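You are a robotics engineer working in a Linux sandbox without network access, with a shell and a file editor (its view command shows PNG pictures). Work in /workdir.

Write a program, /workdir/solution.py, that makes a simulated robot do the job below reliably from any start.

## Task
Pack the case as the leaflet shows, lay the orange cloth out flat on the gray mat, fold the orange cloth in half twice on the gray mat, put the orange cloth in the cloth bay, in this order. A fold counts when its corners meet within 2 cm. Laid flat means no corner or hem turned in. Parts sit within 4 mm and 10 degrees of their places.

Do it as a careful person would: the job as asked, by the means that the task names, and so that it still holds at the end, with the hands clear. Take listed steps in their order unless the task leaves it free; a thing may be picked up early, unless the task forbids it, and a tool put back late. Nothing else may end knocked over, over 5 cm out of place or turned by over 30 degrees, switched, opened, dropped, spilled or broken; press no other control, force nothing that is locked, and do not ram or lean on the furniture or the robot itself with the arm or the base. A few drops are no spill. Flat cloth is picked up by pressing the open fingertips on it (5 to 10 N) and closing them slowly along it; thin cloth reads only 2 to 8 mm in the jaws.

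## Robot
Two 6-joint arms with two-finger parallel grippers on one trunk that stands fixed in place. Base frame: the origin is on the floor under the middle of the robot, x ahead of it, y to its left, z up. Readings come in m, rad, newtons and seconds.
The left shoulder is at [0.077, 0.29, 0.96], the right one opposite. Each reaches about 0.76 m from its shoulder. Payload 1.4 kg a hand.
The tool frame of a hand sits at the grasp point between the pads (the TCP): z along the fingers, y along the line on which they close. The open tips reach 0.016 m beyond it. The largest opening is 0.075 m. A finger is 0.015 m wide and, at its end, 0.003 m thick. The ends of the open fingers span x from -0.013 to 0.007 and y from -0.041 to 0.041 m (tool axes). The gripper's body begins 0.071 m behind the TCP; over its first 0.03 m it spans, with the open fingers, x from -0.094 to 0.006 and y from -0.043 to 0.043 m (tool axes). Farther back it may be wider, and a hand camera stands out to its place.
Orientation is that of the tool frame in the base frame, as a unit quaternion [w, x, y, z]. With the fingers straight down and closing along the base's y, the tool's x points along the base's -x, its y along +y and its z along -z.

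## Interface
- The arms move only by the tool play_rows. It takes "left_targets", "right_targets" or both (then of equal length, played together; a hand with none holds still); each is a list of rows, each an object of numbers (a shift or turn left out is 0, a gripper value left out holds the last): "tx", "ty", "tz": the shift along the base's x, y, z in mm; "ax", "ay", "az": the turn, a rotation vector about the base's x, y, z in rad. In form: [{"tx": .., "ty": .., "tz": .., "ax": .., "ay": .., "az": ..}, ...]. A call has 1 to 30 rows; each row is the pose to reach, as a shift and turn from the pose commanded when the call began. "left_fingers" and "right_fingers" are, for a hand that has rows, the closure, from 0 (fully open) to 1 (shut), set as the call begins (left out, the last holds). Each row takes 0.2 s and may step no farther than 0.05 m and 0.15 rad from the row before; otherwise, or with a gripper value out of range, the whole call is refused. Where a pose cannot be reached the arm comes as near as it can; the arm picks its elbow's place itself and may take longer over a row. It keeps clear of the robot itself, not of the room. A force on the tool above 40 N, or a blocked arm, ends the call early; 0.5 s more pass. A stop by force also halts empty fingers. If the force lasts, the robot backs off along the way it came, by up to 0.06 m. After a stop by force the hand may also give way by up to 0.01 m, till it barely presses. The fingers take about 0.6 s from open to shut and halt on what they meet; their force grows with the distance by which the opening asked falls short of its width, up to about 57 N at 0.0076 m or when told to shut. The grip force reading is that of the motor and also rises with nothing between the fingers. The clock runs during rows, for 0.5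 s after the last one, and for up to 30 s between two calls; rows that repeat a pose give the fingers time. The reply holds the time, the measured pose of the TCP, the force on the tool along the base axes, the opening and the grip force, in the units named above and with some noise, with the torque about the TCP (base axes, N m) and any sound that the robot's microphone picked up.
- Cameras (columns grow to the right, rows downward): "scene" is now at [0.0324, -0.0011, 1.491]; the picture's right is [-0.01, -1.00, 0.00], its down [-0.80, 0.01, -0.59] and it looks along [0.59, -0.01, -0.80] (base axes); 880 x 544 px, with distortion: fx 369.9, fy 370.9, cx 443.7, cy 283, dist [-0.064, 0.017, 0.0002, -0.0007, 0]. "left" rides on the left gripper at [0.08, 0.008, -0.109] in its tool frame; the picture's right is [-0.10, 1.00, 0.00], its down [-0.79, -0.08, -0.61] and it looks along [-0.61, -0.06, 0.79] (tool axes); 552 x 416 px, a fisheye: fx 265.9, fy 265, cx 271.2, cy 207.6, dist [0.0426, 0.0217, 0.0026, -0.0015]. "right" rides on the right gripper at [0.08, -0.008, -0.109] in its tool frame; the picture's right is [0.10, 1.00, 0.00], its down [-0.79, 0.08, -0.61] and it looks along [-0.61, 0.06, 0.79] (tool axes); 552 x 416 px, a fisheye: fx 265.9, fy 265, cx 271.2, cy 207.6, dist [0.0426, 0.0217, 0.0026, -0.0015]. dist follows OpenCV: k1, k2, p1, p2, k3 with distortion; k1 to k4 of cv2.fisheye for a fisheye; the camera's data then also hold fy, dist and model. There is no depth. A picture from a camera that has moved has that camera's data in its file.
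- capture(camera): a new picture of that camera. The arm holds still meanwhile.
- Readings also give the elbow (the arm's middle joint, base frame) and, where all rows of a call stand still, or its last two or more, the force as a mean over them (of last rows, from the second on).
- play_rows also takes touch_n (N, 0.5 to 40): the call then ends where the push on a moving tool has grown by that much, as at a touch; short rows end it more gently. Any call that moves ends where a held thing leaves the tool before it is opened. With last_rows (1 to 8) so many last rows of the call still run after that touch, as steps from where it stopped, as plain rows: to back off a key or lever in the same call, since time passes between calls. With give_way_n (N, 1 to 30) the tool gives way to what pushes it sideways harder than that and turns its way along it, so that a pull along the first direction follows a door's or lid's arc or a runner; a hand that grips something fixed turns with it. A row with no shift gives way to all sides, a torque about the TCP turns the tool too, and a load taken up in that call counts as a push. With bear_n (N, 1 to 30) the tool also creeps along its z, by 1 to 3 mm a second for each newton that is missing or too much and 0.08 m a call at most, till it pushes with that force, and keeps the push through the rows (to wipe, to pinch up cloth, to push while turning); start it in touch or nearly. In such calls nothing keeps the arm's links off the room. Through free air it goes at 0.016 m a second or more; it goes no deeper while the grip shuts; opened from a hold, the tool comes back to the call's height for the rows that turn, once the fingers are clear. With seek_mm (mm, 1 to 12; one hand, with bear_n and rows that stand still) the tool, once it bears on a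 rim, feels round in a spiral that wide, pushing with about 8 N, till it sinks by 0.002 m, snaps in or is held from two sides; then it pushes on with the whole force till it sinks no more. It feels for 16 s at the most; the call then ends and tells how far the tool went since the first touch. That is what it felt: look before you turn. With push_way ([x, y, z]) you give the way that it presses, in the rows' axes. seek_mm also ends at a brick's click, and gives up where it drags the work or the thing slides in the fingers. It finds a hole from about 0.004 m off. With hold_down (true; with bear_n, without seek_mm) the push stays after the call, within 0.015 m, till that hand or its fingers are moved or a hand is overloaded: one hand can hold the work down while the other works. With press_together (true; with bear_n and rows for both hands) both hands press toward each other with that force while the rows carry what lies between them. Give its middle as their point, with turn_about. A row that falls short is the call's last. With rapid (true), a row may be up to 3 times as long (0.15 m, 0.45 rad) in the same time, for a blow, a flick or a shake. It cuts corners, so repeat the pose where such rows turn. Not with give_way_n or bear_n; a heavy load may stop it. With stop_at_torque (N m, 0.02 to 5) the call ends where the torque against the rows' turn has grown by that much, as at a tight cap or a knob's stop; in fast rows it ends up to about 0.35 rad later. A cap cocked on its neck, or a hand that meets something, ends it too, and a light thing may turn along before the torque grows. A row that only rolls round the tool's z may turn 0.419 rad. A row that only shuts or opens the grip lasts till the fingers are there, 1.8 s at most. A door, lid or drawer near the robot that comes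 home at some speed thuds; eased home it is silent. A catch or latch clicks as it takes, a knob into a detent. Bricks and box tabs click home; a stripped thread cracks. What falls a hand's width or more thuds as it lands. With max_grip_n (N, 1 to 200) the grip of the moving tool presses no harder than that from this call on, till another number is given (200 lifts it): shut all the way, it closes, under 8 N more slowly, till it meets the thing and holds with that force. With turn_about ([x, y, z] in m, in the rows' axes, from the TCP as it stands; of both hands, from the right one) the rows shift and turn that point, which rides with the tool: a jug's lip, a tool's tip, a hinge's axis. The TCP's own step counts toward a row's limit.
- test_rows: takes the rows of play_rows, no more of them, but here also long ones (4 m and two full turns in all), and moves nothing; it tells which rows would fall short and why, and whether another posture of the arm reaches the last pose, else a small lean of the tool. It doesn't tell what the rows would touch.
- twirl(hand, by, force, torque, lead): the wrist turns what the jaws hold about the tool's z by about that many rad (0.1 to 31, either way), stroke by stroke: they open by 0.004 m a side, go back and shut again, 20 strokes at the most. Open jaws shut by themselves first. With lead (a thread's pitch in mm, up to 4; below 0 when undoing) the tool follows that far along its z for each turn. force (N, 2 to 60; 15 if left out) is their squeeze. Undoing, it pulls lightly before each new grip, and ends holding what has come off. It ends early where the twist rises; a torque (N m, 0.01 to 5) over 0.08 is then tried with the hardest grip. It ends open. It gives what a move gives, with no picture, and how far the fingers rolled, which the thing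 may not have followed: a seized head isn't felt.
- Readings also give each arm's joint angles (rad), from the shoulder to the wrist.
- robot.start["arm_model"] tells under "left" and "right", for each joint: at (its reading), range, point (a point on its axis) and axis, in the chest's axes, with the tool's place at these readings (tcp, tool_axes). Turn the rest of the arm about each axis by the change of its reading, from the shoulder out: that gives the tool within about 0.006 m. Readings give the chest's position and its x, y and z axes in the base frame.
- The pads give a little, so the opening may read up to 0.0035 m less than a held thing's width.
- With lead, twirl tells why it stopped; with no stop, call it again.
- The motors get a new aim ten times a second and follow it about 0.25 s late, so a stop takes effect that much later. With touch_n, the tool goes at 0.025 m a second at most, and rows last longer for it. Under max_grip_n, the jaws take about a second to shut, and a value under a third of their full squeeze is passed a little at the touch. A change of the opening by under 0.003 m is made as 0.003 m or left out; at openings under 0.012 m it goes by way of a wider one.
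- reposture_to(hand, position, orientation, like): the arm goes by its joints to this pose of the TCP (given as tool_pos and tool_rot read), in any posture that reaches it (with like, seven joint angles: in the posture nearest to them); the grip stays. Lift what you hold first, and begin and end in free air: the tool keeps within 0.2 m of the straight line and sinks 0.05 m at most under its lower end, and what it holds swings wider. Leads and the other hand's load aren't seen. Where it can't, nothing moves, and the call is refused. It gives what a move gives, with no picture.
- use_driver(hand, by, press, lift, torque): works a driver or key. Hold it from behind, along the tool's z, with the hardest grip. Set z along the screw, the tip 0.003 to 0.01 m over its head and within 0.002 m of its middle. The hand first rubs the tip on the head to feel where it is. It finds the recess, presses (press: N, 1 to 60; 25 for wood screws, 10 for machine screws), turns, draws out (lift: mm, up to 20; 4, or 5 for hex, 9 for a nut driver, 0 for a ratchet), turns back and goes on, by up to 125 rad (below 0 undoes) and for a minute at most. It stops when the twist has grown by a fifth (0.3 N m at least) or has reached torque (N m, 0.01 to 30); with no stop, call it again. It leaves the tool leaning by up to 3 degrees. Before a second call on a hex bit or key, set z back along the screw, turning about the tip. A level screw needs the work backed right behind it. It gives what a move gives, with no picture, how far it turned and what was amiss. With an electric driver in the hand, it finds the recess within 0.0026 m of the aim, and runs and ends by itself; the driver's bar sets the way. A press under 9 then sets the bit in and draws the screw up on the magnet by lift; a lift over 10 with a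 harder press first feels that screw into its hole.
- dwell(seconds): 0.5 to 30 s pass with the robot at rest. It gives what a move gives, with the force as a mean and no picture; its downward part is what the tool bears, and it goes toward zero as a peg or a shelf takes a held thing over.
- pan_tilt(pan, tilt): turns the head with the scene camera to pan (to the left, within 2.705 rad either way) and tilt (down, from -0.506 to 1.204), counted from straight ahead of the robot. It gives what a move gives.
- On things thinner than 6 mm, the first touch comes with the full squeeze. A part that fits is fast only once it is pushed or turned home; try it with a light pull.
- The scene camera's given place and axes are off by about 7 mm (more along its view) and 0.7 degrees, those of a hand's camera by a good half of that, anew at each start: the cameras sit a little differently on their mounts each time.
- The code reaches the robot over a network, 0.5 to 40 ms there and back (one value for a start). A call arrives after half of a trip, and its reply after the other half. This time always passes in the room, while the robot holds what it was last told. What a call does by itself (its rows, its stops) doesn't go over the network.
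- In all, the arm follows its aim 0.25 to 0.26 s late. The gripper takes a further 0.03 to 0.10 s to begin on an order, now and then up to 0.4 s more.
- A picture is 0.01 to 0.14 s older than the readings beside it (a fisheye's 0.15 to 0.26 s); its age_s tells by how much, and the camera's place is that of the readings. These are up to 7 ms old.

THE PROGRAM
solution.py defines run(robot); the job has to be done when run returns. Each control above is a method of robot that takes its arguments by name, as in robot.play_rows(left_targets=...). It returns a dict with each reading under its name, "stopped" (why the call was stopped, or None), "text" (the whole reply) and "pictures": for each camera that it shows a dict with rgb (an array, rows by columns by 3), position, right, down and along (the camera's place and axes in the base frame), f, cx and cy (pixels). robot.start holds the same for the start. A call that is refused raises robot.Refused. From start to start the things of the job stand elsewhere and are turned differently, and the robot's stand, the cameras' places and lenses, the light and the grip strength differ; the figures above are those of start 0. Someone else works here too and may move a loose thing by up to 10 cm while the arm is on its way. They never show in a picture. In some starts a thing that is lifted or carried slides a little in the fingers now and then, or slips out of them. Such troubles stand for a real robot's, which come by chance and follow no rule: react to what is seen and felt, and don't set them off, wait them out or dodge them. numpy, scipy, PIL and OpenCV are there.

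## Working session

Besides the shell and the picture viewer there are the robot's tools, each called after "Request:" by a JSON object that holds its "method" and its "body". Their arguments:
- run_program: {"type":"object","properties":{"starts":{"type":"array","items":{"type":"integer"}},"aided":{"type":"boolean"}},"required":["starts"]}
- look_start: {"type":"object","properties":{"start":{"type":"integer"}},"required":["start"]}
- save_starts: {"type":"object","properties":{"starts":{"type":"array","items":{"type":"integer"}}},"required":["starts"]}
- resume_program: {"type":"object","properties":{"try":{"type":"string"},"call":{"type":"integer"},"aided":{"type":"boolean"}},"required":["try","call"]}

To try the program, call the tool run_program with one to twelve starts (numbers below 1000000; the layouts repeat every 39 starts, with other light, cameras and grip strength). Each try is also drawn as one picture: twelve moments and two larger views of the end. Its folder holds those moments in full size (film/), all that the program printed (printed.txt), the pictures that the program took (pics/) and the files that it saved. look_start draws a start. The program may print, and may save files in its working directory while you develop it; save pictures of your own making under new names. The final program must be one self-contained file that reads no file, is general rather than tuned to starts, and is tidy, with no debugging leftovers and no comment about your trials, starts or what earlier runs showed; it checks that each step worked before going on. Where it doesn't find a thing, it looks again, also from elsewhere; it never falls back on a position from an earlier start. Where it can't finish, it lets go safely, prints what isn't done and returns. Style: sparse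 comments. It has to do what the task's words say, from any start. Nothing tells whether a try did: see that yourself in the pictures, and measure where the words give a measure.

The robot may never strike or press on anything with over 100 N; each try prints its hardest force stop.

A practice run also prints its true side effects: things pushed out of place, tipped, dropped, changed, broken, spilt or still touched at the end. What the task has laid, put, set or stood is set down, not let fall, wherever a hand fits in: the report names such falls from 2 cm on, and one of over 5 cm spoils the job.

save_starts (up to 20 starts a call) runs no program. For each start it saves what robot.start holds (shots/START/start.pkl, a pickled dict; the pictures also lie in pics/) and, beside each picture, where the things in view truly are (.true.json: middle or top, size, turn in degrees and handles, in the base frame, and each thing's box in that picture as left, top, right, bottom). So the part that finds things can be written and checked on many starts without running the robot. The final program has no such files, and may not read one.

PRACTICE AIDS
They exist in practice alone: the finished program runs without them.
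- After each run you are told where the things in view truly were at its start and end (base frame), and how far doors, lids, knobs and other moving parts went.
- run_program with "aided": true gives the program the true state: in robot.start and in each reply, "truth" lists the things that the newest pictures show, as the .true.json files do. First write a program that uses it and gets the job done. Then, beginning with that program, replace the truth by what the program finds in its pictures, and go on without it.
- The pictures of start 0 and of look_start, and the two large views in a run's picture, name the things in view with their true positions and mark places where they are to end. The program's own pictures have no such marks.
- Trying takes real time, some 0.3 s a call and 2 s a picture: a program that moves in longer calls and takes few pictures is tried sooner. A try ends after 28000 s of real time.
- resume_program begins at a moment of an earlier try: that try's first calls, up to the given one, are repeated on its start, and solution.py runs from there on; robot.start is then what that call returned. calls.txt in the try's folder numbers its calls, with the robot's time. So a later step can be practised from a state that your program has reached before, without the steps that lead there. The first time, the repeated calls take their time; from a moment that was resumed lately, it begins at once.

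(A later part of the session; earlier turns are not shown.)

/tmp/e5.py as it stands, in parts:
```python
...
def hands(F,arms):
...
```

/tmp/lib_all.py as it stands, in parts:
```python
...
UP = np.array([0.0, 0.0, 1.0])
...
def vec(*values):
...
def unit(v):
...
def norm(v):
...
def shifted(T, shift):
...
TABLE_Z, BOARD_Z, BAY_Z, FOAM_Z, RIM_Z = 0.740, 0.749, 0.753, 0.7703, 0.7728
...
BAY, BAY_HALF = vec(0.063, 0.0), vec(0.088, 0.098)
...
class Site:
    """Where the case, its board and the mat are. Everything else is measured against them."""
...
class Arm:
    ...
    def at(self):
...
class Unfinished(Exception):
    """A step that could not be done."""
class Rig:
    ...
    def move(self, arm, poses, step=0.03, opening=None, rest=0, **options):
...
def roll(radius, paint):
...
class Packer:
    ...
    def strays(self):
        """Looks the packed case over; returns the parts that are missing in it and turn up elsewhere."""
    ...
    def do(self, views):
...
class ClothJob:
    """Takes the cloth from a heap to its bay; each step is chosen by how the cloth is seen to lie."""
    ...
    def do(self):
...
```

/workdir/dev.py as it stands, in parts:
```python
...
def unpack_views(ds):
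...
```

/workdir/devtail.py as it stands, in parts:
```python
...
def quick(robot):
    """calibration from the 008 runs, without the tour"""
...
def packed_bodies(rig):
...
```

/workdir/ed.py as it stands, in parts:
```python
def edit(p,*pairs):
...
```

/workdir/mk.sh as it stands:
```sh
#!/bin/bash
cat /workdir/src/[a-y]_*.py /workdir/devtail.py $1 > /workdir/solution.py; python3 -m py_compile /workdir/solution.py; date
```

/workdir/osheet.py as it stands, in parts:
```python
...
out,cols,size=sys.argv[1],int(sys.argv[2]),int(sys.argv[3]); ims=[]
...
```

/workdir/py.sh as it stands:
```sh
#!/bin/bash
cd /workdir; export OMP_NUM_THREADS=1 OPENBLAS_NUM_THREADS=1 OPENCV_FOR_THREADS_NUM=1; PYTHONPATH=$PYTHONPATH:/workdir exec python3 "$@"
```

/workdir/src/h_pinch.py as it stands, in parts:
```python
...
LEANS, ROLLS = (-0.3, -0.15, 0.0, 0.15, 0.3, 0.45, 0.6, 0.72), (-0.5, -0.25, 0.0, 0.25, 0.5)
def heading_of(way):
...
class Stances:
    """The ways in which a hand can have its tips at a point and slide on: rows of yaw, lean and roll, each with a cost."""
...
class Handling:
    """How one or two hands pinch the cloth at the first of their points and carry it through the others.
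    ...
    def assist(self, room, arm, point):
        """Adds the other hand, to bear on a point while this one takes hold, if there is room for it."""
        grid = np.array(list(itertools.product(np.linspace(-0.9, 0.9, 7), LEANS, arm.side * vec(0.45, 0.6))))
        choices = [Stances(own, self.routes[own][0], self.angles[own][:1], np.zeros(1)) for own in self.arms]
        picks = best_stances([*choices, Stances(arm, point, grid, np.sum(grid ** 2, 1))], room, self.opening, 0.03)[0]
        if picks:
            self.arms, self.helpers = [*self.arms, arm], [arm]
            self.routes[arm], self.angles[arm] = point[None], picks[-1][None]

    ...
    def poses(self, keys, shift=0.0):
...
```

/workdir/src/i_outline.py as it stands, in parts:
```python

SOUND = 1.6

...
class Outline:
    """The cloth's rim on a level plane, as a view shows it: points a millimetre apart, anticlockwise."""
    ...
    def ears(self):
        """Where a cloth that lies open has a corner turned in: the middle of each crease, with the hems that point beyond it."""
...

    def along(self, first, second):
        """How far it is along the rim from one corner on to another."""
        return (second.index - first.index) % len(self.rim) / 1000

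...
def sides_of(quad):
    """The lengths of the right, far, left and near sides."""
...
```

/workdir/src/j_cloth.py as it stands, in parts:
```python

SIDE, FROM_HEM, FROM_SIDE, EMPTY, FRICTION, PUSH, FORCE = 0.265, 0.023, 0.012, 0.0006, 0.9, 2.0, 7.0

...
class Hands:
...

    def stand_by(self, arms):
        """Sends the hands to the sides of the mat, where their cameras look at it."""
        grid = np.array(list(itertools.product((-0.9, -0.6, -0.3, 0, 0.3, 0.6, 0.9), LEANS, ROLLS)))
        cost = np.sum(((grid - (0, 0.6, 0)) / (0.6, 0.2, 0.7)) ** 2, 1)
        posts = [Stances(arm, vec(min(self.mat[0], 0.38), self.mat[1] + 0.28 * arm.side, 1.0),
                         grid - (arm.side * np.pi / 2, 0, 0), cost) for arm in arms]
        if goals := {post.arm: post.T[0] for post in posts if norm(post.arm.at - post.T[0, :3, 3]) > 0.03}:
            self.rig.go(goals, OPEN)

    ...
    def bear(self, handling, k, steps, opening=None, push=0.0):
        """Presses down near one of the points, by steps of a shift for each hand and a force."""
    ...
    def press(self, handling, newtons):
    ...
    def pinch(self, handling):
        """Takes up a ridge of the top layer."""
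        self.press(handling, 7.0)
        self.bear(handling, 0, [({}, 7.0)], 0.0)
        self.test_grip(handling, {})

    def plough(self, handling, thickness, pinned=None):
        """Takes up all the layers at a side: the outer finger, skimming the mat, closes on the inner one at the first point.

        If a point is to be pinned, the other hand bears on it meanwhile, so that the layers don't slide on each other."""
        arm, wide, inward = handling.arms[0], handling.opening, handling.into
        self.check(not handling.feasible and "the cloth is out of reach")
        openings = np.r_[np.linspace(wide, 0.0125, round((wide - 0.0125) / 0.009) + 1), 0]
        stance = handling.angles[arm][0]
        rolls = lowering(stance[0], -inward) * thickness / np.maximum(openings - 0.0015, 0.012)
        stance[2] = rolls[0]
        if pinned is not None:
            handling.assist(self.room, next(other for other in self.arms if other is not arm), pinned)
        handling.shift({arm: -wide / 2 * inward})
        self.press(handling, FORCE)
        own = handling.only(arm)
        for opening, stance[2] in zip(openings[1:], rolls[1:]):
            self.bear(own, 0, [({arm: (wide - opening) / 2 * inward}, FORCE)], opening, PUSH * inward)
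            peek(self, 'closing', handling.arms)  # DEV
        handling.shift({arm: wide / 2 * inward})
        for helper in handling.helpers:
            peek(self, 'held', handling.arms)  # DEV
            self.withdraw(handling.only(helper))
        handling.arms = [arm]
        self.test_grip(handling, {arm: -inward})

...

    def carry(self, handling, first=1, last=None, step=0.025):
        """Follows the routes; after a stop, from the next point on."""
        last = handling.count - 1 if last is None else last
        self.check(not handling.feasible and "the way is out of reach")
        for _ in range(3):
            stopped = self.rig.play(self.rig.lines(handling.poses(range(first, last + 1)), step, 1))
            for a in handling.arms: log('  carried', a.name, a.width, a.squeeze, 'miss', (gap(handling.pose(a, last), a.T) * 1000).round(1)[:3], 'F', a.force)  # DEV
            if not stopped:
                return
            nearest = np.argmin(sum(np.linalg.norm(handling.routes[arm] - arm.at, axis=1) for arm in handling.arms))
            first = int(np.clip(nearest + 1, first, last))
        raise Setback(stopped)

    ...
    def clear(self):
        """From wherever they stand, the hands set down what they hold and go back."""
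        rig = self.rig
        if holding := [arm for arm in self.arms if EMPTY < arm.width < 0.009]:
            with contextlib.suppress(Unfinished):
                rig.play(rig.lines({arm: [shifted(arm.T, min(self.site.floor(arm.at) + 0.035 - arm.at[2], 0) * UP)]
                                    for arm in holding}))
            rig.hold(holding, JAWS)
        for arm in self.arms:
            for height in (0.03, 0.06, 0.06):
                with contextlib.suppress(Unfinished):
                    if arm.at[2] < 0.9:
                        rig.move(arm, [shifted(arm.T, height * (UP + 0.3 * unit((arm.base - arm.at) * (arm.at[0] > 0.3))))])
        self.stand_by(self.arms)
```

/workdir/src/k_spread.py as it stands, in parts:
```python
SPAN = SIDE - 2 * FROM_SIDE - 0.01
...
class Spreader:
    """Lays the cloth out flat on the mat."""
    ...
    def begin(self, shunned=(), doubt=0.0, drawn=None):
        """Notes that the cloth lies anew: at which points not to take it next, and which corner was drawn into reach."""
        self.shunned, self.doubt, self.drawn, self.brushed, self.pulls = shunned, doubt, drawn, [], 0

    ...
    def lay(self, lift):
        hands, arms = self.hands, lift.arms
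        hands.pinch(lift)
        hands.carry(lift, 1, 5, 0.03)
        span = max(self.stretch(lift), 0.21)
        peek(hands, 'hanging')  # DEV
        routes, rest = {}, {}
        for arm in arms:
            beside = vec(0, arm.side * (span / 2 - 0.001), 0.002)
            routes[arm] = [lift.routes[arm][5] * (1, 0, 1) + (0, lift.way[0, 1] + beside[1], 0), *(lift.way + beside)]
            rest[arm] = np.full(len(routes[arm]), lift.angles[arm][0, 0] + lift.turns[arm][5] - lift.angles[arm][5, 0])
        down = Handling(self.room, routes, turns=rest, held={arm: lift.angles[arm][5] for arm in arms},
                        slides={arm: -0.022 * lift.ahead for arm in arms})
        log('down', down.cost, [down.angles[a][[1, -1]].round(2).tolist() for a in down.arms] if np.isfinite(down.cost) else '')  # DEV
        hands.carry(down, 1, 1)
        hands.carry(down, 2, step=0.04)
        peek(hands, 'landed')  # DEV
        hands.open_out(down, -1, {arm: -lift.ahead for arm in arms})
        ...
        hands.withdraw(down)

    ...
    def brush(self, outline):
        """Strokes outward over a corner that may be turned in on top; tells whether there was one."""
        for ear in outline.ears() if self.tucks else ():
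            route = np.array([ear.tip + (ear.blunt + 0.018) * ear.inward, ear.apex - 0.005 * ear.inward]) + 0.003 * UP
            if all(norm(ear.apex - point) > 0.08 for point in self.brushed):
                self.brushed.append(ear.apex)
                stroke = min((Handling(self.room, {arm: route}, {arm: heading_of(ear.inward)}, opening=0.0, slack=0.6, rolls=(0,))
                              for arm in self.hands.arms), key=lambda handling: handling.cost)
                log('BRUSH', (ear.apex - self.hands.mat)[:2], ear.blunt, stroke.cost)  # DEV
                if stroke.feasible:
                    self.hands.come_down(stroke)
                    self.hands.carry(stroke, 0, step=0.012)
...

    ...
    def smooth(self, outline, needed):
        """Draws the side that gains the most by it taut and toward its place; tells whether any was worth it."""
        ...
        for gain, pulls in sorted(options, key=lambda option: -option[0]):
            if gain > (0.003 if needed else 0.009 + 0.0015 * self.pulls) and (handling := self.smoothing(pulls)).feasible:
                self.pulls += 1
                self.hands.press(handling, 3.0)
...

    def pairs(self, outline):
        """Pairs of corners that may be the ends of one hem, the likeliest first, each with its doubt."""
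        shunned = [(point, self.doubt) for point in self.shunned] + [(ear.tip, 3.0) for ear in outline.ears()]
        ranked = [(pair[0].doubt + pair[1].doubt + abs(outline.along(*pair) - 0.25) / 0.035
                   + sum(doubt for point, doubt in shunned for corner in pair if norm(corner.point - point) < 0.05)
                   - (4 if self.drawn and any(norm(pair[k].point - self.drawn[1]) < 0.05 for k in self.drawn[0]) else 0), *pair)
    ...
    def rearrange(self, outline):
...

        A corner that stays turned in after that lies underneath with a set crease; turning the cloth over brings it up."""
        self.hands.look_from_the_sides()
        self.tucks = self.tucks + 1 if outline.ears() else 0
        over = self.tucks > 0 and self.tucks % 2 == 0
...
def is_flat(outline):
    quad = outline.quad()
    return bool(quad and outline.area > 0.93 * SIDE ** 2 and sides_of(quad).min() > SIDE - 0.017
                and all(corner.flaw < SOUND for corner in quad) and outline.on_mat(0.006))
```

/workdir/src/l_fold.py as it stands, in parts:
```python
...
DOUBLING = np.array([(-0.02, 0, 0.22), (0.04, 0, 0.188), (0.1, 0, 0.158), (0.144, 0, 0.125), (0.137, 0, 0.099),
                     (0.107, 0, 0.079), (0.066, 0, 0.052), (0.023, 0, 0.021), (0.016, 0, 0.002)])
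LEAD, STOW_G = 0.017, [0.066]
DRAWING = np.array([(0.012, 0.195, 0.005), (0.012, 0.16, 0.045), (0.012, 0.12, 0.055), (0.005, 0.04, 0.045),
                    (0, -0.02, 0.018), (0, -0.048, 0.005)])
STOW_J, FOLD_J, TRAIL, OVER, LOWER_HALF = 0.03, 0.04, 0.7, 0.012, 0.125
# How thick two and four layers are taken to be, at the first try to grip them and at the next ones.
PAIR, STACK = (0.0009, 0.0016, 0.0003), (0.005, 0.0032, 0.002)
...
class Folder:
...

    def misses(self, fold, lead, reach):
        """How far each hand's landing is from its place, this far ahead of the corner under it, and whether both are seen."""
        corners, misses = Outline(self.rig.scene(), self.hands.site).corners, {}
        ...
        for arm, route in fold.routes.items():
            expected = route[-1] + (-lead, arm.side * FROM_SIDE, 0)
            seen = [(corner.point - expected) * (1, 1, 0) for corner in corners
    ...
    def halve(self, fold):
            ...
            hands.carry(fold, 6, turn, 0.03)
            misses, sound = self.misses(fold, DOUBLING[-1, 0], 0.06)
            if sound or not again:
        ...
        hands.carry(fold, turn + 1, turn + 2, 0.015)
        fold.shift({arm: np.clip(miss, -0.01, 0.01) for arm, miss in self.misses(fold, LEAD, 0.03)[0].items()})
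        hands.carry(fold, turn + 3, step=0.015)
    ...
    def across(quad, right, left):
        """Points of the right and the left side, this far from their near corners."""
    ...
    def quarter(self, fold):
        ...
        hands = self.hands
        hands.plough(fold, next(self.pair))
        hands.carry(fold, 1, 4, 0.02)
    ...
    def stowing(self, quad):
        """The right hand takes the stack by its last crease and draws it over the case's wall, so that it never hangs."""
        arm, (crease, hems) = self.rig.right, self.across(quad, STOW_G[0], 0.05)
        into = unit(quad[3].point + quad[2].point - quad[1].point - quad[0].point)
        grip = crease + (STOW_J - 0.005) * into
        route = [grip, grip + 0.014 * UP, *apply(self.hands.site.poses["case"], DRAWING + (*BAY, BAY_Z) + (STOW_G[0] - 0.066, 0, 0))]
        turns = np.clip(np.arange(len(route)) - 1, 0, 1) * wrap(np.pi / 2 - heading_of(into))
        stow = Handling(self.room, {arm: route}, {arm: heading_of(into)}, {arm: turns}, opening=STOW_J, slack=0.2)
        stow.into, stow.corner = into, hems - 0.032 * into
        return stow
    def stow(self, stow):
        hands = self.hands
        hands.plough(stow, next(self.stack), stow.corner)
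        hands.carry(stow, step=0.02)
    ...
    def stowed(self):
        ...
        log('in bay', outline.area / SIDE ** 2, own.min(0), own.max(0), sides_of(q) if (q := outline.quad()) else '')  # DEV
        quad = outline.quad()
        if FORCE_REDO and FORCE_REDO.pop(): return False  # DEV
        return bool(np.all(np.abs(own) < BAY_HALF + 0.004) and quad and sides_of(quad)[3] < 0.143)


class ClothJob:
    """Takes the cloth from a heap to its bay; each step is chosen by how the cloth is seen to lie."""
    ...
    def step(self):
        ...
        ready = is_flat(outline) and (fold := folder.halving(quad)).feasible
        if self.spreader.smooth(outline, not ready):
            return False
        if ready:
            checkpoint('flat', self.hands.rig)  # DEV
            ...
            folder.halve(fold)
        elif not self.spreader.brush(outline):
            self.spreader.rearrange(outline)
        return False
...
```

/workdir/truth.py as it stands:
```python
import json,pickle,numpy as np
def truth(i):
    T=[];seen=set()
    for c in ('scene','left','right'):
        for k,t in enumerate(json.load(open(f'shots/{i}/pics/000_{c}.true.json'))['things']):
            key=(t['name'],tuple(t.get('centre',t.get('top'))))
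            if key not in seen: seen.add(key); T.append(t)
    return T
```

View /workdir/v/a.png

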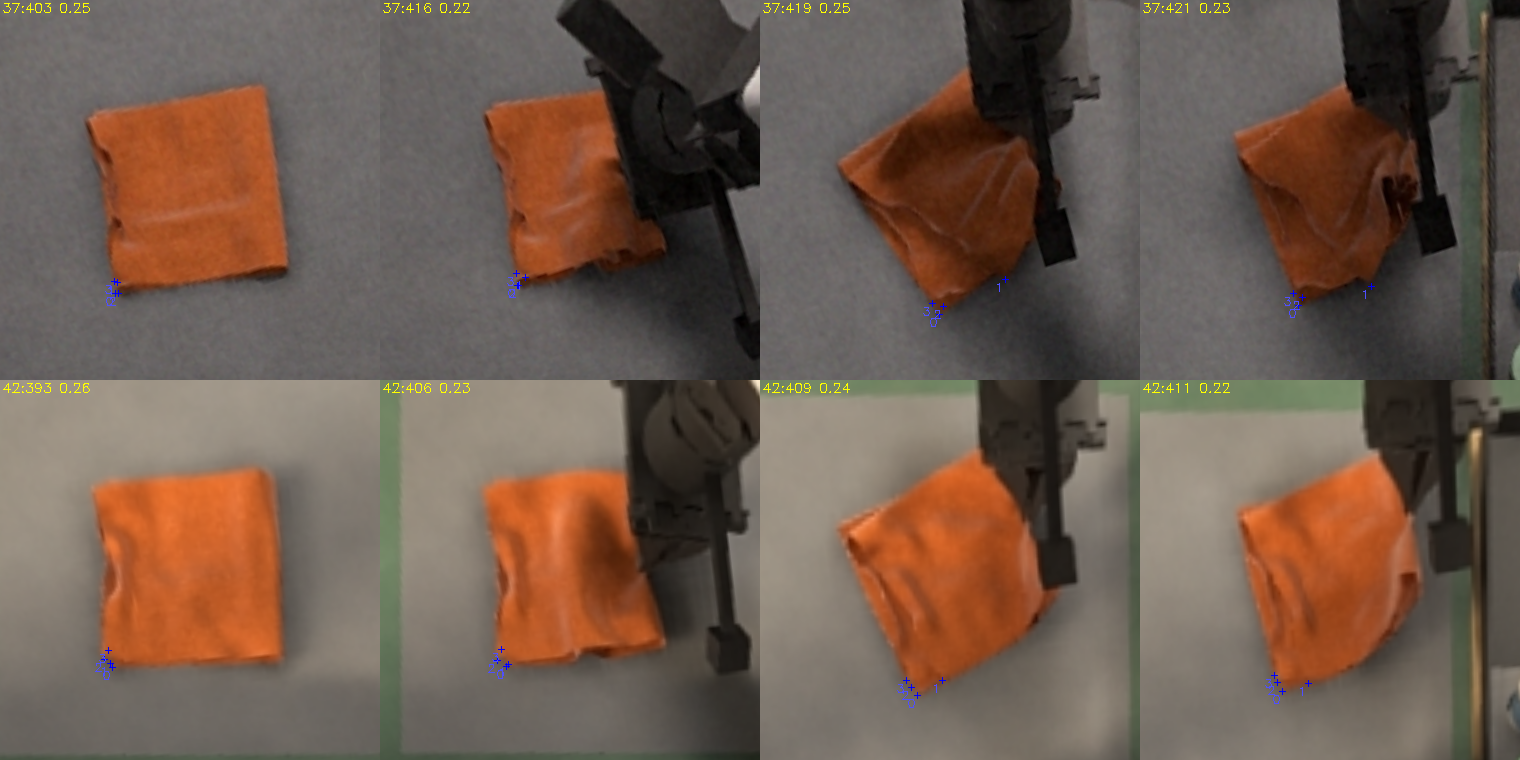

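```bash
cd /workdir && cat dev.py | head -30; grep -n "def unpack_views" -A6 dev.py ol.py
```

```text
import sys,glob,pickle,time,os
src=''.join(open(f).read() for f in sorted(glob.glob('/workdir/src/[a-y]_*.py')))
open('/tmp/lib_all.py','w').write(src)
exec(compile(src,'/tmp/lib_all.py','exec'))
np.set_printoptions(precision=4,suppress=True,linewidth=200)
from truth import truth
def unpack_views(ds):
    out=[]
    for d in ds:
        v=View.__new__(View); v.__dict__.update(d); v._tones={}; v.shades=None; out.append(v)
    return out
def load_cp(path):
    n,d=pickle.load(open(path,'rb'))
    site=Site.__new__(Site); site.__dict__.update(d['site'])
    return site,unpack_views(d['extra'].get('views',[])),d
def tile(ims,cols,out):
    h=max(i.shape[0] for i in ims); w=max(i.shape[1] for i in ims)
    ims=[cv2.copyMakeBorder(i,0,h-i.shape[0],0,w-i.shape[1],0) for i in ims]
    while len(ims)%cols: ims.append(ims[0]*0)
    cv2.imwrite(out,np.vstack([np.hstack(ims[i:i+cols]) for i in range(0,len(ims),cols)])[...,::-1])
TRUE_NAMES={'head cleaner bottle':'cleaner bottle'}
def true_parts(s,site,T=None):
    T=T or truth(s%39); C=site.poses['case']; off=-vec(*[t for t in truth(s%39) if t['name']=='tape care case'][0]['centre'][:2],0)
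    out={}
    for t in T:
        n=TRUE_NAMES.get(t['name'],t['name'])
        if n=='leader roll': n='red leader roll' if 'red leader roll' not in out else 'green leader roll'
        if n in SHAPES and n not in out: out[n]=(apply(C,t['centre']+off),np.radians(t['yaw'])+rotvec(C[:3,:3])[2],t['tilt'])
    return out
STARTS=(0,1,4,7,8,11,14,19,25,32,33,35)
dev.py:7:def unpack_views(ds):
dev.py-8-    out=[]
dev.py-9-    for d in ds:
dev.py-10-        v=View.__new__(View); v.__dict__.update(d); v._tones={}; v.shades=None; out.append(v)
dev.py-11-    return out
dev.py-12-def load_cp(path):
dev.py-13-    n,d=pickle.load(open(path,'rb'))
```

```bash
cd /workdir && python3 - <<'E'
s=open('dev.py').read()
s=s.replace("v._tones={}; v.shades=None; out.append(v)","v._tones={}; v.shades=None; out.append(v)\n        if isinstance(v.rgb,bytes): v.rgb=cv2.imdecode(np.frombuffer(v.rgb,np.uint8),1); v.blind=np.unpackbits(v.blind)[:v.height*v.width].reshape(v.height,v.width)>0")
open('dev.py','w').write(s)
E
f(){ grep -E "checkpoint $2" runs/051_start$1/log.txt | head -1| sed 's/\[//; s/ .*//'; }; NOC=1 HALF=0.16 ./py.sh osheet.py v/a.png 4 380 051_start32:$(f 32 flat),$(f 32 f2) 051_start33:$(f 33 flat),$(f 33 f2) 051_start35:$(f 35 flat),$(f 35 f2) 051_start11:128,219
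```

```text
(no output)
```

View /workdir/v/a.png

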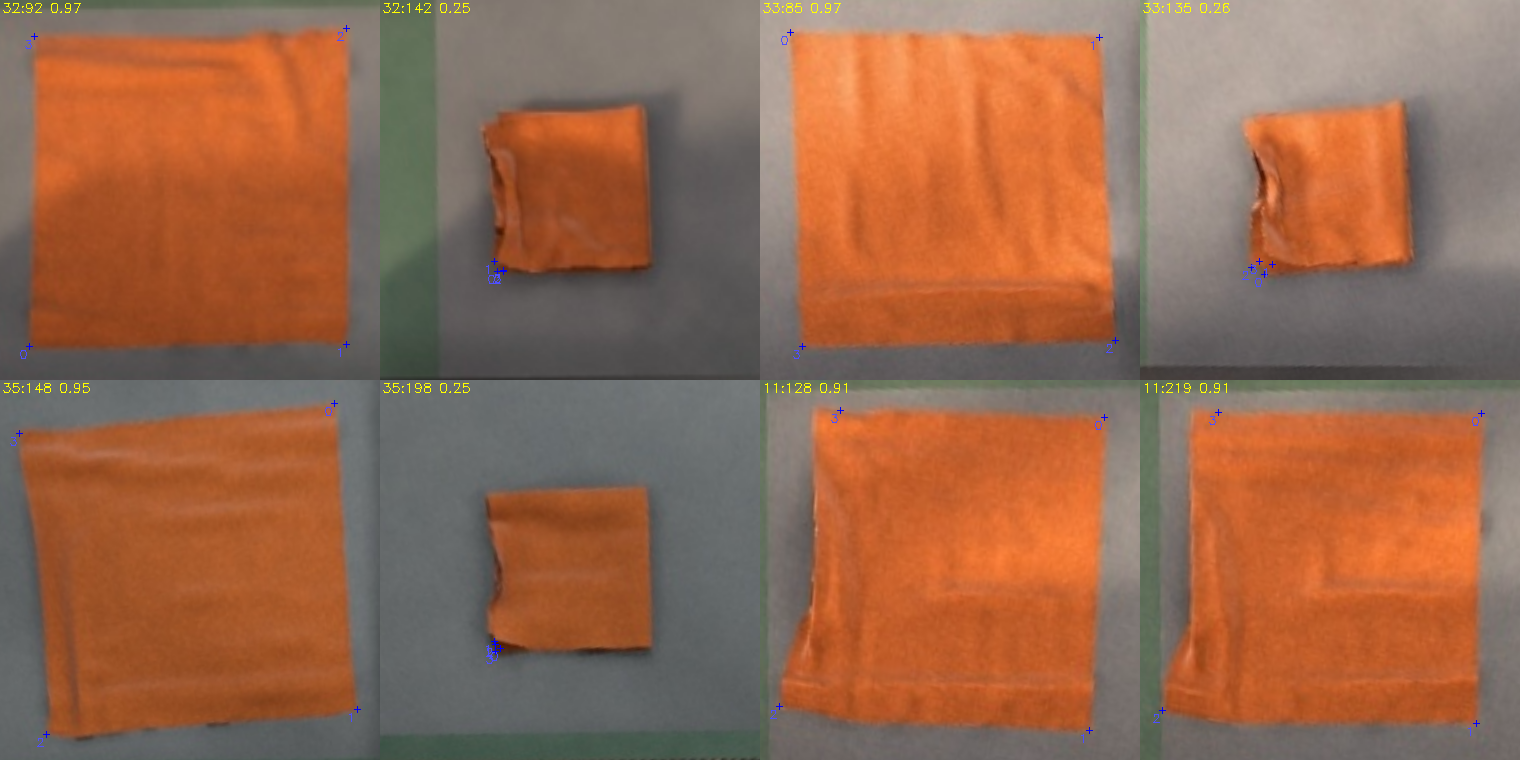

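```bash
cd /workdir && grep -n -A14 "^LEAFLET" src/*.py | cut -c1-200; grep -n "BAY\b\|BAY_Z =\|BAY_HALF\|RIM_Z =\|CASE_HALF =\|MAT_HALF =" src/b_edges.py src/a_geom.py | head; sed -n '/    def park/,/    def calibrate/p' src/c_arm.py; sed -n '/    def look(/,/    def park/p' src/c_arm.py; sed -n '/    def give_up/,$p' src/g_pack.py
```

```text
src/g_pack.py:5:LEAFLET = [
src/g_pack.py-6-    [("splicing roll", (*SHORT_PEG[:2], FOAM_Z), 0.0, SHORT_PEG[2]),
src/g_pack.py-7-     ("red leader roll", (*TALL_PEG[:2], FOAM_Z), 0.0, TALL_PEG[2]),
src/g_pack.py-8-     ("splicing block", (*SLOT, FOAM_Z - POCKET_DEPTH), np.pi / 2, FOAM_Z)],
src/g_pack.py-9-    [("oil bottle", (*POCKETS["oil bottle"][:2], FOAM_Z - POCKET_DEPTH), 0.0, FOAM_Z),
src/g_pack.py-10-     ("head brush", (*POCKETS["head brush"][:2], FOAM_Z - POCKET_DEPTH), 0.0, FOAM_Z),
src/g_pack.py-11-     ("green leader roll", (*TALL_PEG[:2], FOAM_Z + 0.016), 0.0, TALL_PEG[2])],
src/g_pack.py-12-    [("swab tube", (*POCKETS["swab tube"][:2], FOAM_Z - POCKET_DEPTH), 0.0, FOAM_Z),
src/g_pack.py-13-     ("cleaner bottle", (*POCKETS["cleaner bottle"][:2], FOAM_Z - POCKET_DEPTH), 0.0, FOAM_Z)]]
src/g_pack.py-14-SURE, OUTLINED, LET_GO = 0.72, 0.31, 0.002
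src/g_pack.py-15-# Where to aim beside a part's place, try after try, in mm along the tool's x and y.
src/g_pack.py-16-TRIES = ((0, 0), (0, 0), (-1.3, 0), (1.3, 0), (-2.6, 0), (2.6, 0), (0, 1.2), (0, -1.2))
src/g_pack.py-17-
src/g_pack.py-18-
src/g_pack.py-19-class Part:
src/b_edges.py:181:TABLE_Z, BOARD_Z, BAY_Z, FOAM_Z, RIM_Z = 0.740, 0.749, 0.753, 0.7703, 0.7728
src/b_edges.py:182:MAT_HALF, BOARD_HALF, CASE_HALF = vec(0.18, 0.20), vec(0.16, 0.185), vec(0.1555, 0.1026)
src/b_edges.py:189:BAY, BAY_HALF = vec(0.063, 0.0), vec(0.088, 0.098)
src/b_edges.py:268:        return np.where((np.abs(own - BAY) < BAY_HALF).all(-1), BAY_Z, z)
    def park(self, arms, opening=None):
        """Swings the arms out to the sides, out of the scene camera's way."""
        self.go({arm: pose(arm.base * (1, 1, 0) + (0.05, 0.27 * arm.side, 0.96), facing_down(1.4 * arm.side))
                 for arm in arms}, opening)

    def hover(self, arm, point, yaw=0.0, lean=0.0):
        """The most upright pose in reach at a point; yaw and lean count from the arm's own direction."""
        bearing = np.arctan2(*(point - arm.base)[1::-1])
        for extra in np.arange(0.0, 1.0, 0.1):
            T = pose(point, rot_z(bearing) @ rot([0, -lean - extra, 0]) @ facing_down(yaw))
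            if arm.ease(T) > 0.06:
                break
        return T

    def calibrate(self):
    def look(self, arm, covers=(), pressing=False):
        """A picture from the arm's camera. The fixtures in it refine what is known of the arm, unless a load bends it."""
        return self.register(arm, self.snapshot(arm), covers, pressing)

    def register(self, arm, view, covers=(), pressing=False):
        view.T = arm.T @ arm.mount
        arm.hide_fingers(view)
        open_view = view.blind
        for body in covers:
            view.cover(body)
        cov = 2 * arm.doubt() + (spread(0.003, 0.012) if pressing else spread(0.0007, 0.003))
        vague = np.sqrt(np.trace(cov[3:, 3:])) > 0.014
        fit = self.site.locate(view, arm.at, cov, search=vague)
        if not fit.good and not vague:
            fit = self.site.locate(view, arm.at, 9 * cov, search=True)
        if fit.good and not pressing:
            arm.learn(view.T @ inverse(arm.mount), fit.information / 2)
            view.T = arm.T @ arm.mount
        view.tool, view.blind, view.located = view.T @ inverse(arm.mount), open_view, fit.good
        return view

    def scene(self):
        view = View(self.robot.capture(camera="scene")["pictures"]["scene"])
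        view.T = view.told @ self.scene_fix
        if self.site is None:
            self.site = Site(view)
        else:
            pivot = apply(self.site.poses["case"], TABLE_Z * UP)
            if self.site.locate(view, pivot, spread(0.003, 0.004)).share < 0.5:
                self.site.locate(view, pivot, spread(0.008, 0.012), search=True)
        self.scene_fix = inverse(view.told) @ view.T
        return view

    def face(self, point):
        """Turns the head to a point."""
        way = point - View(self.robot.start["pictures"]["scene"]).eye
        tilt = np.arctan2(-way[2], np.hypot(way[0], way[1]))
        self._take(self.robot.pan_tilt(pan=float(np.arctan2(way[1], way[0])), tilt=float(min(tilt, 1.2))))

    def park(self, arms, opening=None):
    def give_up(self):
        """Sets down what the hand still holds, right where it is."""
        if self.load is not None:
            body = apply(self.arm.T, self.load)
            self.rig.move(self.arm, [shifted(self.arm.T, (self.site.floor(body) - body[:, 2]).max() * UP)], 0.008, free=False)
            self.let_go(self.parts[0], OPEN)


def aligned(T, like, shape):
    """The pose T of a part, spun about its own axis, if it is round, to lie as near as it can to another."""
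    if isinstance(shape, Block):
        return T
    own = T[:3, :3].T @ like[:3, :3]
    return T @ pose(np.zeros(3), rot_z(np.arctan2(own[1, 0] - own[0, 1], own[0, 0] + own[1, 1])))
```

```bash
cd /workdir && sed -n 178,268p src/b_edges.py | cut -c1-170; sed -n '/^SHAPES/,$p' src/d_parts.py | cut -c1-200
```

```text
# The fixtures, each about its own middle, at their heights over the floor.
TABLE_Z, BOARD_Z, BAY_Z, FOAM_Z, RIM_Z = 0.740, 0.749, 0.753, 0.7703, 0.7728
MAT_HALF, BOARD_HALF, CASE_HALF = vec(0.18, 0.20), vec(0.16, 0.185), vec(0.1555, 0.1026)
TABLE, TABLE_HALF = vec(0.123, -0.14), vec(0.327, 0.597)
POCKETS = {"cleaner bottle": (-0.0555, 0.0698, 0.0176), "oil bottle": (-0.0555, 0.0179, 0.0126),
           "swab tube": (-0.0555, -0.0310, 0.0151), "head brush": (-0.0555, -0.0760, 0.0111)}
TALL_PEG, SHORT_PEG, PEG_RADIUS = vec(-0.1183, 0.0671, 0.799), vec(-0.1183, 0.0073, 0.783), 0.010
SLOT, SLOT_HALF = vec(-0.1184, -0.0581), vec(0.0118, 0.0347)
FOAM, FOAM_HALF = vec(-0.0888, 0.0), vec(0.0634, 0.0994)
BAY, BAY_HALF = vec(0.063, 0.0), vec(0.088, 0.098)
FIXTURES = {
    "case": np.vstack(
        [ring_edge(vec(x, y, FOAM_Z), r, BRIGHTER, 28) for x, y, r in POCKETS.values()]
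        + [box_edges(SLOT, SLOT_HALF, FOAM_Z, BRIGHTER, 0.0035),
           box_edges(FOAM, FOAM_HALF, FOAM_Z, DARKER, 0.007),
           box_edges((0.0, 0.0), CASE_HALF, RIM_Z, BRIGHTER, 0.009, -1)]),
    "board": np.vstack([box_edges((0.0, 0.0), BOARD_HALF, BOARD_Z, LESS_RED, 0.008, -1),
                        box_edges((0.0, 0.0), BOARD_HALF, TABLE_Z, LESS_RED, 0.008, 1)]),
    "mat": box_edges((0.0, 0.0), MAT_HALF, TABLE_Z, GREENER, 0.01),
}


class Site:
    """Where the case, its board and the mat are. Everything else is measured against them."""

    def __init__(self, view):
        self.poses = {name: find_flat(view, edges) for name, edges in FIXTURES.items()}
        for reaches in ((6, 4, 3), (3, 2), (2,)):
            shares = self.adjust([view], reaches)
        self.found = min(shares.values()) > 0.2

    def adjust(self, views, reaches=(3, 2), doubt=spread(0.012, 0.015)):
        """Fits the fixtures' places and the views' poses to one another; returns how well each fixture shows."""
        pivot = pose(apply(self.poses["case"], TABLE_Z * UP))
        size, cov, flat = 3 * len(self.poses), spread(0.01, 0.03), np.eye(6)[:, [0, 1, 5]]
        H = np.diag(np.r_[np.tile([1e4, 1e4, 1e3], len(self.poses)), np.tile(1 / np.diag(doubt), len(views))])
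        g, shares = np.zeros(len(H)), dict.fromkeys(self.poses, 0.0)
        for (b, name), (v, view) in itertools.product(enumerate(self.poses), enumerate(views)):
            edges = placed(self.own_edges(name, view), inverse(pivot) @ self.poses[name])
            fit = Fit([view], lambda T, _: placed(edges, T), pivot, cov, reaches)
            if fit.matched > 12:
                A = np.zeros((6, len(H)))
                A[:, 3 * b:3 * b + 3], A[:, size + 6 * v:size + 6 * v + 6] = flat, -np.eye(6)
                H += A.T @ fit.information @ A
                g += A.T @ np.linalg.solve(fit.cov, gap(pivot, fit.T))
                shares[name] = max(shares[name], fit.share)
        steps = np.linalg.solve(H, g)
        for b, name in enumerate(self.poses):
            self.poses[name] = nudged(pivot, flat @ steps[3 * b:3 * b + 3]) @ inverse(pivot) @ self.poses[name]
        for view, step in zip(views, steps[size:].reshape(-1, 6)):
            view.T = nudged(pivot, step) @ inverse(pivot) @ view.T
        return shares

    def own_edges(self, name, view):
        edges = FIXTURES[name]
        if name == "case":
            return edges
        points = apply(self.poses[name], edges[:, :3])
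        sight = points + (view.eye - points) * ((RIM_Z - points[:, 2]) / (view.eye[2] - points[:, 2]))[:, None]
        return edges[~self.within("case", points, CASE_HALF + 0.006) & ~self.within("case", sight, CASE_HALF + 0.003)]

    def within(self, name, points, half):
        return (np.abs(apply(inverse(self.poses[name]), points)[..., :2]) < half).all(-1)

    def on_table(self, points, margin=0.0):
        own = apply(inverse(self.poses["mat"]), points)[..., :2]
        return (np.abs(own - TABLE) < TABLE_HALF - margin).all(-1)

    def locate(self, view, pivot, cov, reaches=(4, 3, 2), search=False):
        """Moves the view's camera to where the fixtures' edges say it is; cov is its doubt about the pivot."""
        T = pose(pivot)
        edges = np.vstack([placed(self.own_edges(name, view), inverse(T) @ P) for name, P in self.poses.items()])

        def edges_of(moved, _):
            return placed(edges, moved)

        fit = Fit([view], edges_of, search_pose([view], edges_of, T, cov) if search else T, cov, reaches, T)
        fit.good = fit.matched > 30 and fit.share > 0.25
        if fit.good:
            view.T = T @ inverse(fit.T) @ view.T
        return fit

    def floor(self, points):
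        """Height of what lies under these points."""
        z = np.where(self.within("board", points, BOARD_HALF), BOARD_Z, TABLE_Z)
        z = np.where(self.within("case", points, CASE_HALF), RIM_Z, z)
        own = apply(inverse(self.poses["case"]), points)[..., :2]
        z = np.where((np.abs(own - FOAM) < FOAM_HALF).all(-1), FOAM_Z, z)
        return np.where((np.abs(own - BAY) < BAY_HALF).all(-1), BAY_Z, z)
SHAPES = {
    "splicing roll": roll(20, "white"), "red leader roll": roll(24, "red"), "green leader roll": roll(24, "green"),
    "splicing block": Block(),
    "oil bottle": Lathe((32, 35), (0, 0, None), (0, 12, None), (18, 12, "amber"), (40, 12, "cream"),
                        (44, 12, "amber"), (51, 7, "amber"), (61, 6.8, "black"), (74, 2, "black"), (74, 0, "black")),
    "head brush": Lathe((31, 33), (0, 0, None), (0, 10.3, None), (38, 10.3, "brown"), (42, 8, "brown"),
                        (53, 7, None), (70, 9.5, "tan"), (70, 0, "tan")),
    "swab tube": Lathe((40, 50), (0, 0, None), (0, 14.6, None), (23, 14.6, "purple"), (50, 14.6, "cream"),
                       (78, 14.8, "purple"), (78, 0, "purple")),
    "cleaner bottle": Lathe((36, 42), (0, 0, None), (0, 17, None), (18, 17, "white"), (48, 17, "sky"), (53, 17, "white"),
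                            (61, 9.5, "white"), (76, 9.5, "blue"), (76, 0, "blue")),
}
```

```bash
cd /workdir && cat > e_tmp.py <<'E'
from ed import *
edit('j_cloth.py',
 ("SIDE, FROM_HEM, FROM_SIDE, EMPTY, FRICTION, PUSH, FORCE = 0.265, 0.023, 0.012, 0.0006, 0.9, 2.0, 7.0",
  "SIDE, FROM_HEM, FROM_SIDE = 0.265, 0.023, 0.012\nEMPTY, FRICTION, PINCH_N, SWING_Z = 0.0006, 0.9, 7.0, 0.89"),
 ('''    def stand_by(self, arms):
        """Sends the hands to the sides of the mat, where their cameras look at it."""
''','''    def rise(self, arm):
        """Lifts a hand straight till it is high enough to swing, and if need be toward the middle of its reach."""
        for height, aside in ((0.03, 0.0), (0.03, 0.5), (0.05, 0.4), (0.05, 0.4), (0.03, 1.0), (0.05, 0.4), (0.05, 0.0)):
            if arm.at[2] > SWING_Z:
                return
            with contextlib.suppress(Unfinished):
                easy = (arm.base + (0.3, -0.15 * arm.side, 0) - arm.at) * (1, 1, 0)
                self.rig.move(arm, [shifted(arm.T, height * (UP + aside * unit(easy)))], rest=1)
        if arm.at[2] < SWING_Z - 0.03:
            raise Unfinished("the %s hand can't be lifted" % arm.name)

    def stand_by(self, arms):
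        """Sends the hands to the sides of the mat, where their cameras look at it."""
        for arm in arms:
            self.rise(arm)
'''),
 ('''        self.press(handling, 7.0)
        self.bear(handling, 0, [({}, 7.0)], 0.0)''','''        self.press(handling, PINCH_N)
        self.bear(handling, 0, [({}, PINCH_N)], 0.0)'''),
 ("def plough(self, handling, thickness, pinned=None):","def plough(self, handling, thickness, push, pinned=None):"),
 ("self.press(handling, FORCE)","self.press(handling, PINCH_N)"),
 ("inward}, FORCE)], opening, PUSH * inward)","inward}, PINCH_N)], opening, push * inward)"),
 ("def carry(self, handling, first=1, last=None, step=0.025):","def carry(self, handling, first=1, last=None, step=0.025, free=True):"),
 ("range(first, last + 1)), step, 1))","range(first, last + 1)), step, 1), free=free)"),
 ('''        for arm in self.arms:
            for height in (0.03, 0.06, 0.06):
                with contextlib.suppress(Unfinished):
                    if arm.at[2] < 0.9:
                        rig.move(arm, [shifted(arm.T, height * (UP + 0.3 * unit((arm.base - arm.at) * (arm.at[0] > 0.3))))])
''',''))
edit('h_pinch.py',
 ("np.linspace(-0.9, 0.9, 7), LEANS, arm.side * vec(0.45, 0.6))))","np.linspace(-0.9, 0.9, 7), LEANS, arm.side * vec(0.45, 0.6))))\n        cost = np.sum((grid - arm.side * vec(0.6, 0, 0.6)) ** 2, 1)"),
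 ("Stances(arm, point, grid, np.sum(grid ** 2, 1))]","Stances(arm, point, grid, cost)]"))
edit('i_outline.py',
 ('''    def along(self, first, second):''','''    def strays(self, first, second):
        """How far the rim strays from the straight way from one corner on to another."""
        rim = np.roll(self.rim, -first.index, 0)[:(second.index - first.index) % len(self.rim)]
        return float(np.abs(np.cross(rim - first.point, unit(second.point - first.point))[:, 2]).max())

    def open_quad(self):
        """The corners of a cloth that lies all but open, or None."""
        quad = self.quad()
        return quad if quad and self.area > 0.78 * SIDE ** 2 and sides_of(quad).min() > SIDE - 0.05 else None

    def tucks(self):
        """Where the cloth may be turned in, as points on the crease and the ways from there to where its rim belongs."""
        if (ears := self.ears()) or not (quad := self.open_quad()):
            return [(ear.tip, ear.apex - ear.tip) for ear in ears]
        k, lack = int(np.argmin(sides_of(quad))), SIDE - sides_of(quad).min()
        way = unit(quad[k].point - quad[k - 3].point)
        ends = [(self.strays(quad[k - 1], quad[k]), quad[k], 1), (self.strays(quad[k - 3], quad[k - 2]), quad[k - 3], -1)]
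        return [(corner.point + 0.015 * np.cross(way, UP), sign * lack * way)
                for _, corner, sign in sorted(ends, key=lambda end: -end[0]) if lack > SLACK]

    def along(self, first, second):'''),
 ("SOUND = 1.6","SOUND, SLACK = 1.6, 0.017"))
edit('k_spread.py',
 ("self.shunned, self.doubt, self.drawn, self.brushed, self.pulls = shunned, doubt, drawn, [], 0",
  "self.shunned, self.doubt, self.drawn, self.brushed, self.pulls = shunned, doubt, drawn, [], []"),
 ('''        hands.carry(down, 1, 1)
        hands.carry(down, 2, step=0.04)''','''        hands.carry(down, 1, 1, free=span > SPAN - 0.005)
        hands.carry(down, 2, step=0.04, free=False)'''),
 ('''        """Strokes outward over a corner that may be turned in on top; tells whether there was one."""
        for ear in outline.ears() if self.tucks else ():
            route = np.array([ear.tip + (ear.blunt + 0.018) * ear.inward, ear.apex - 0.005 * ear.inward]) + 0.003 * UP
            if all(norm(ear.apex - point) > 0.08 for point in self.brushed):
                self.brushed.append(ear.apex)
                stroke = min((Handling(self.room, {arm: route}, {arm: heading_of(ear.inward)}, opening=0.0, slack=0.6, rolls=(0,))
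                              for arm in self.hands.arms), key=lambda handling: handling.cost)
                log('BRUSH', (ear.apex - self.hands.mat)[:2], ear.blunt, stroke.cost)  # DEV
''','''        """Strokes outward over a corner or hem that may be turned in on top; tells whether there was one."""
        for crease, way in outline.tucks() if self.tucks else ():
            route = crease + np.array([-way - 0.018 * unit(way), way + 0.005 * unit(way)]) + 0.003 * UP
            if all(norm(crease - point) > 0.08 for point in self.brushed):
                self.brushed.append(crease)
                stroke = min((Handling(self.room, {arm: route}, {arm: heading_of(way)}, opening=0.0, slack=0.6, rolls=(0,))
                              for arm in self.hands.arms), key=lambda handling: handling.cost)
                log('BRUSH', (crease - self.hands.mat)[:2], way, stroke.cost)  # DEV
'''),
 ('''        quad = outline.quad()
        if (not quad or self.pulls > 5 or outline.area < 0.78 * SIDE ** 2 or sides_of(quad).min() < SIDE - 0.05
                or any(corner.flaw > 3 for corner in quad) or any(ear.blunt > 0.012 for ear in outline.ears())):
            return False
        misses, options = self.misses(quad), []
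''','''        quad = outline.open_quad()
        if not quad or any(corner.flaw > 3 for corner in quad) or any(ear.blunt > 0.012 for ear in outline.ears()):
            return False
        misses, options = self.misses(quad), []
        if len(self.pulls) > 5 or (len(self.pulls) > 1 and norm(misses) > 0.8 * self.pulls[-2]):
            return False
'''),
 ("0.009 + 0.0015 * self.pulls)","0.009 + 0.0015 * len(self.pulls))"),
 ("self.pulls += 1","self.pulls.append(norm(misses))"),
 ('''        ranked = [(pair[0].doubt + pair[1].doubt + abs(outline.along(*pair) - 0.25) / 0.035
''','''        hems = {}
        for k in range(4) if (quad := outline.open_quad()) else ():
            sides, pair = np.roll(sides_of(quad), -k), (quad[k], quad[k - 3])
            hems[pair] = np.clip((sides[1::2].min() - sides[::2].min()) / 0.01, -2, 2) + outline.strays(*pair) / 0.008 - 1
        ranked = [(pair[0].doubt + pair[1].doubt + abs(outline.along(*pair) - 0.25) / 0.035 + hems.get(pair, 0)
'''),
 ("self.tucks = self.tucks + 1 if outline.ears() else 0","self.tucks = self.tucks + 1 if outline.tucks() else 0"),
 ("A corner that stays turned in after that","A corner or hem that stays turned in after that"),
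 ("sides_of(quad).min() > SIDE - 0.017","sides_of(quad).min() > SIDE - SLACK"))
edit('l_fold.py',
 ("LEAD, STOW_G = 0.017, [0.066]\n",""),
 ('''DRAWING = np.array([(0.012, 0.195, 0.005), (0.012, 0.16, 0.045), (0.012, 0.12, 0.055), (0.005, 0.04, 0.045),
                    (0, -0.02, 0.018), (0, -0.048, 0.005)])
STOW_J, FOLD_J, TRAIL, OVER, LOWER_HALF = 0.03, 0.04, 0.7, 0.012, 0.125
''','''DRAWING = np.array([(-0.024, 0.195, 0.005), (-0.016, 0.16, 0.045), (-0.008, 0.12, 0.055), (0.007, 0.04, 0.045),
                    (0.017, -0.02, 0.018), (0.022, -0.048, 0.005)])
STOW_J, FOLD_J, TRAIL, OVER, LOWER_HALF = 0.03, 0.04, 0.7, 0.012, 0.125
'''),
 ("def misses(self, fold, lead, reach):","def misses(self, fold, reach):"),
 ("from its place, this far ahead of the corner under it, and","from its place over the corner under it, and"),
 ("(-lead, arm.side","(-DOUBLING[-1, 0], arm.side"),
 ("self.misses(fold, DOUBLING[-1, 0], 0.06)","self.misses(fold, 0.06)"),
 ("np.clip(miss, -0.01, 0.01) for arm, miss in self.misses(fold, LEAD, 0.03)","np.clip(miss, -0.016, 0.016) for arm, miss in self.misses(fold, 0.03)"),
 ("hands.plough(fold, next(self.pair))","hands.plough(fold, next(self.pair), 2.0)"),
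 ('''        arm, (crease, hems) = self.rig.right, self.across(quad, STOW_G[0], 0.05)
''','''        arm, crease = self.rig.right, self.across(quad, 0.085, 0.085)[0]
'''),
 ("DRAWING + (*BAY, BAY_Z) + (STOW_G[0] - 0.066, 0, 0))]","DRAWING + (*BAY, BAY_Z))]"),
 ("stow.into, stow.corner = into, hems - 0.032 * into","stow.into, stow.corner = into, quad[3].point + 0.036 * quad[3].inward"),
 ("hands.plough(stow, next(self.stack), stow.corner)","hands.plough(stow, next(self.stack), 6.0, stow.corner)"),
 ('''        if self.spreader.smooth(outline, not ready):
            return False
''','''        if (not ready and self.spreader.brush(outline)) or self.spreader.smooth(outline, not ready):
            return False
'''),
 ('''        elif not self.spreader.brush(outline):
''','''        else:
'''))
E
python3 e_tmp.py
cat > /tmp/t.py <<'E'
from dev import *
import builtins
def log(*a): print(*a)
for run,calls in (('051_start11',(128,219)),('051_start25',(144,)),('051_start8',(210,))):
    V=pickle.load(open('runs/%s/views.pkl'%run,'rb')); site=Site.__new__(Site); site.__dict__.update(V.pop('site'))
    for n in calls:
        o=Outline(unpack_views([V[n]])[0],site); q=o.open_quad(); m=site.poses['mat'][:3,3]
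        print(run,n,[( (p-m)[:2],w[:2]) for p,w in o.tucks()],[round(o.strays(q[k],q[k-3]),4) for k in range(4)])
        s=Spreader.__new__(Spreader); s.begin(); print([(round(d,1),q.index(a),q.index(b)) for d,a,b in s.pairs(o)[:4]])
E
./py.sh /tmp/t.py
```

```text
051_start11 128 [(array([0.1466, 0.1604]), array([0.0007, 0.0203])), (array([ 0.1386, -0.0841]), array([-0.0007, -0.0203]))] [0.0022, 0.0036, 0.0162, 0.0081]
[(np.float64(-0.4), 0, 1), (np.float64(1.5), 1, 2), (np.float64(1.8), 2, 3), (np.float64(2.1), 3, 0)]
051_start11 219 [(array([0.1468, 0.1716]), array([0.0004, 0.0231])), (array([ 0.1429, -0.0703]), array([-0.0004, -0.0231]))] [0.0021, 0.0033, 0.0148, 0.0074]
[(np.float64(-1.2), 0, 1), (np.float64(1.1), 2, 3), (np.float64(2.1), 1, 2), (np.float64(2.5), 3, 0)]
051_start25 144 [(array([0.0646, 0.0876]), array([0.0435, 0.0026])), (array([-0.1564,  0.0743]), array([-0.0435, -0.0026]))] [0.0035, 0.0055, 0.0041, 0.002]
[(np.float64(-1.0), 3, 0), (np.float64(-0.2), 1, 2), (np.float64(3.7), 2, 3), (np.float64(3.7), 0, 1)]
051_start8 210 [(array([-0.1152, -0.1375]), array([-0.0298,  0.0029])), (array([ 0.1188, -0.1602]), array([ 0.0298, -0.0029]))] [0.0129, 0.0045, 0.0078, 0.0164]
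[(np.float64(1.4), 1, 2), (np.float64(2.1), 2, 3), (np.float64(2.5), 3, 0), (np.float64(3.2), 0, 1)]
```

```bash
cd /workdir && cat > /tmp/x.py <<'E'
PICS=('shut',)
LIMIT=520
def experiment(robot):
    rig=quick(robot); ClothJob(rig,packed_bodies(rig)).do(); log('DONE')
E
./mk.sh /tmp/x.py
```

```text
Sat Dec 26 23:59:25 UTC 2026
```

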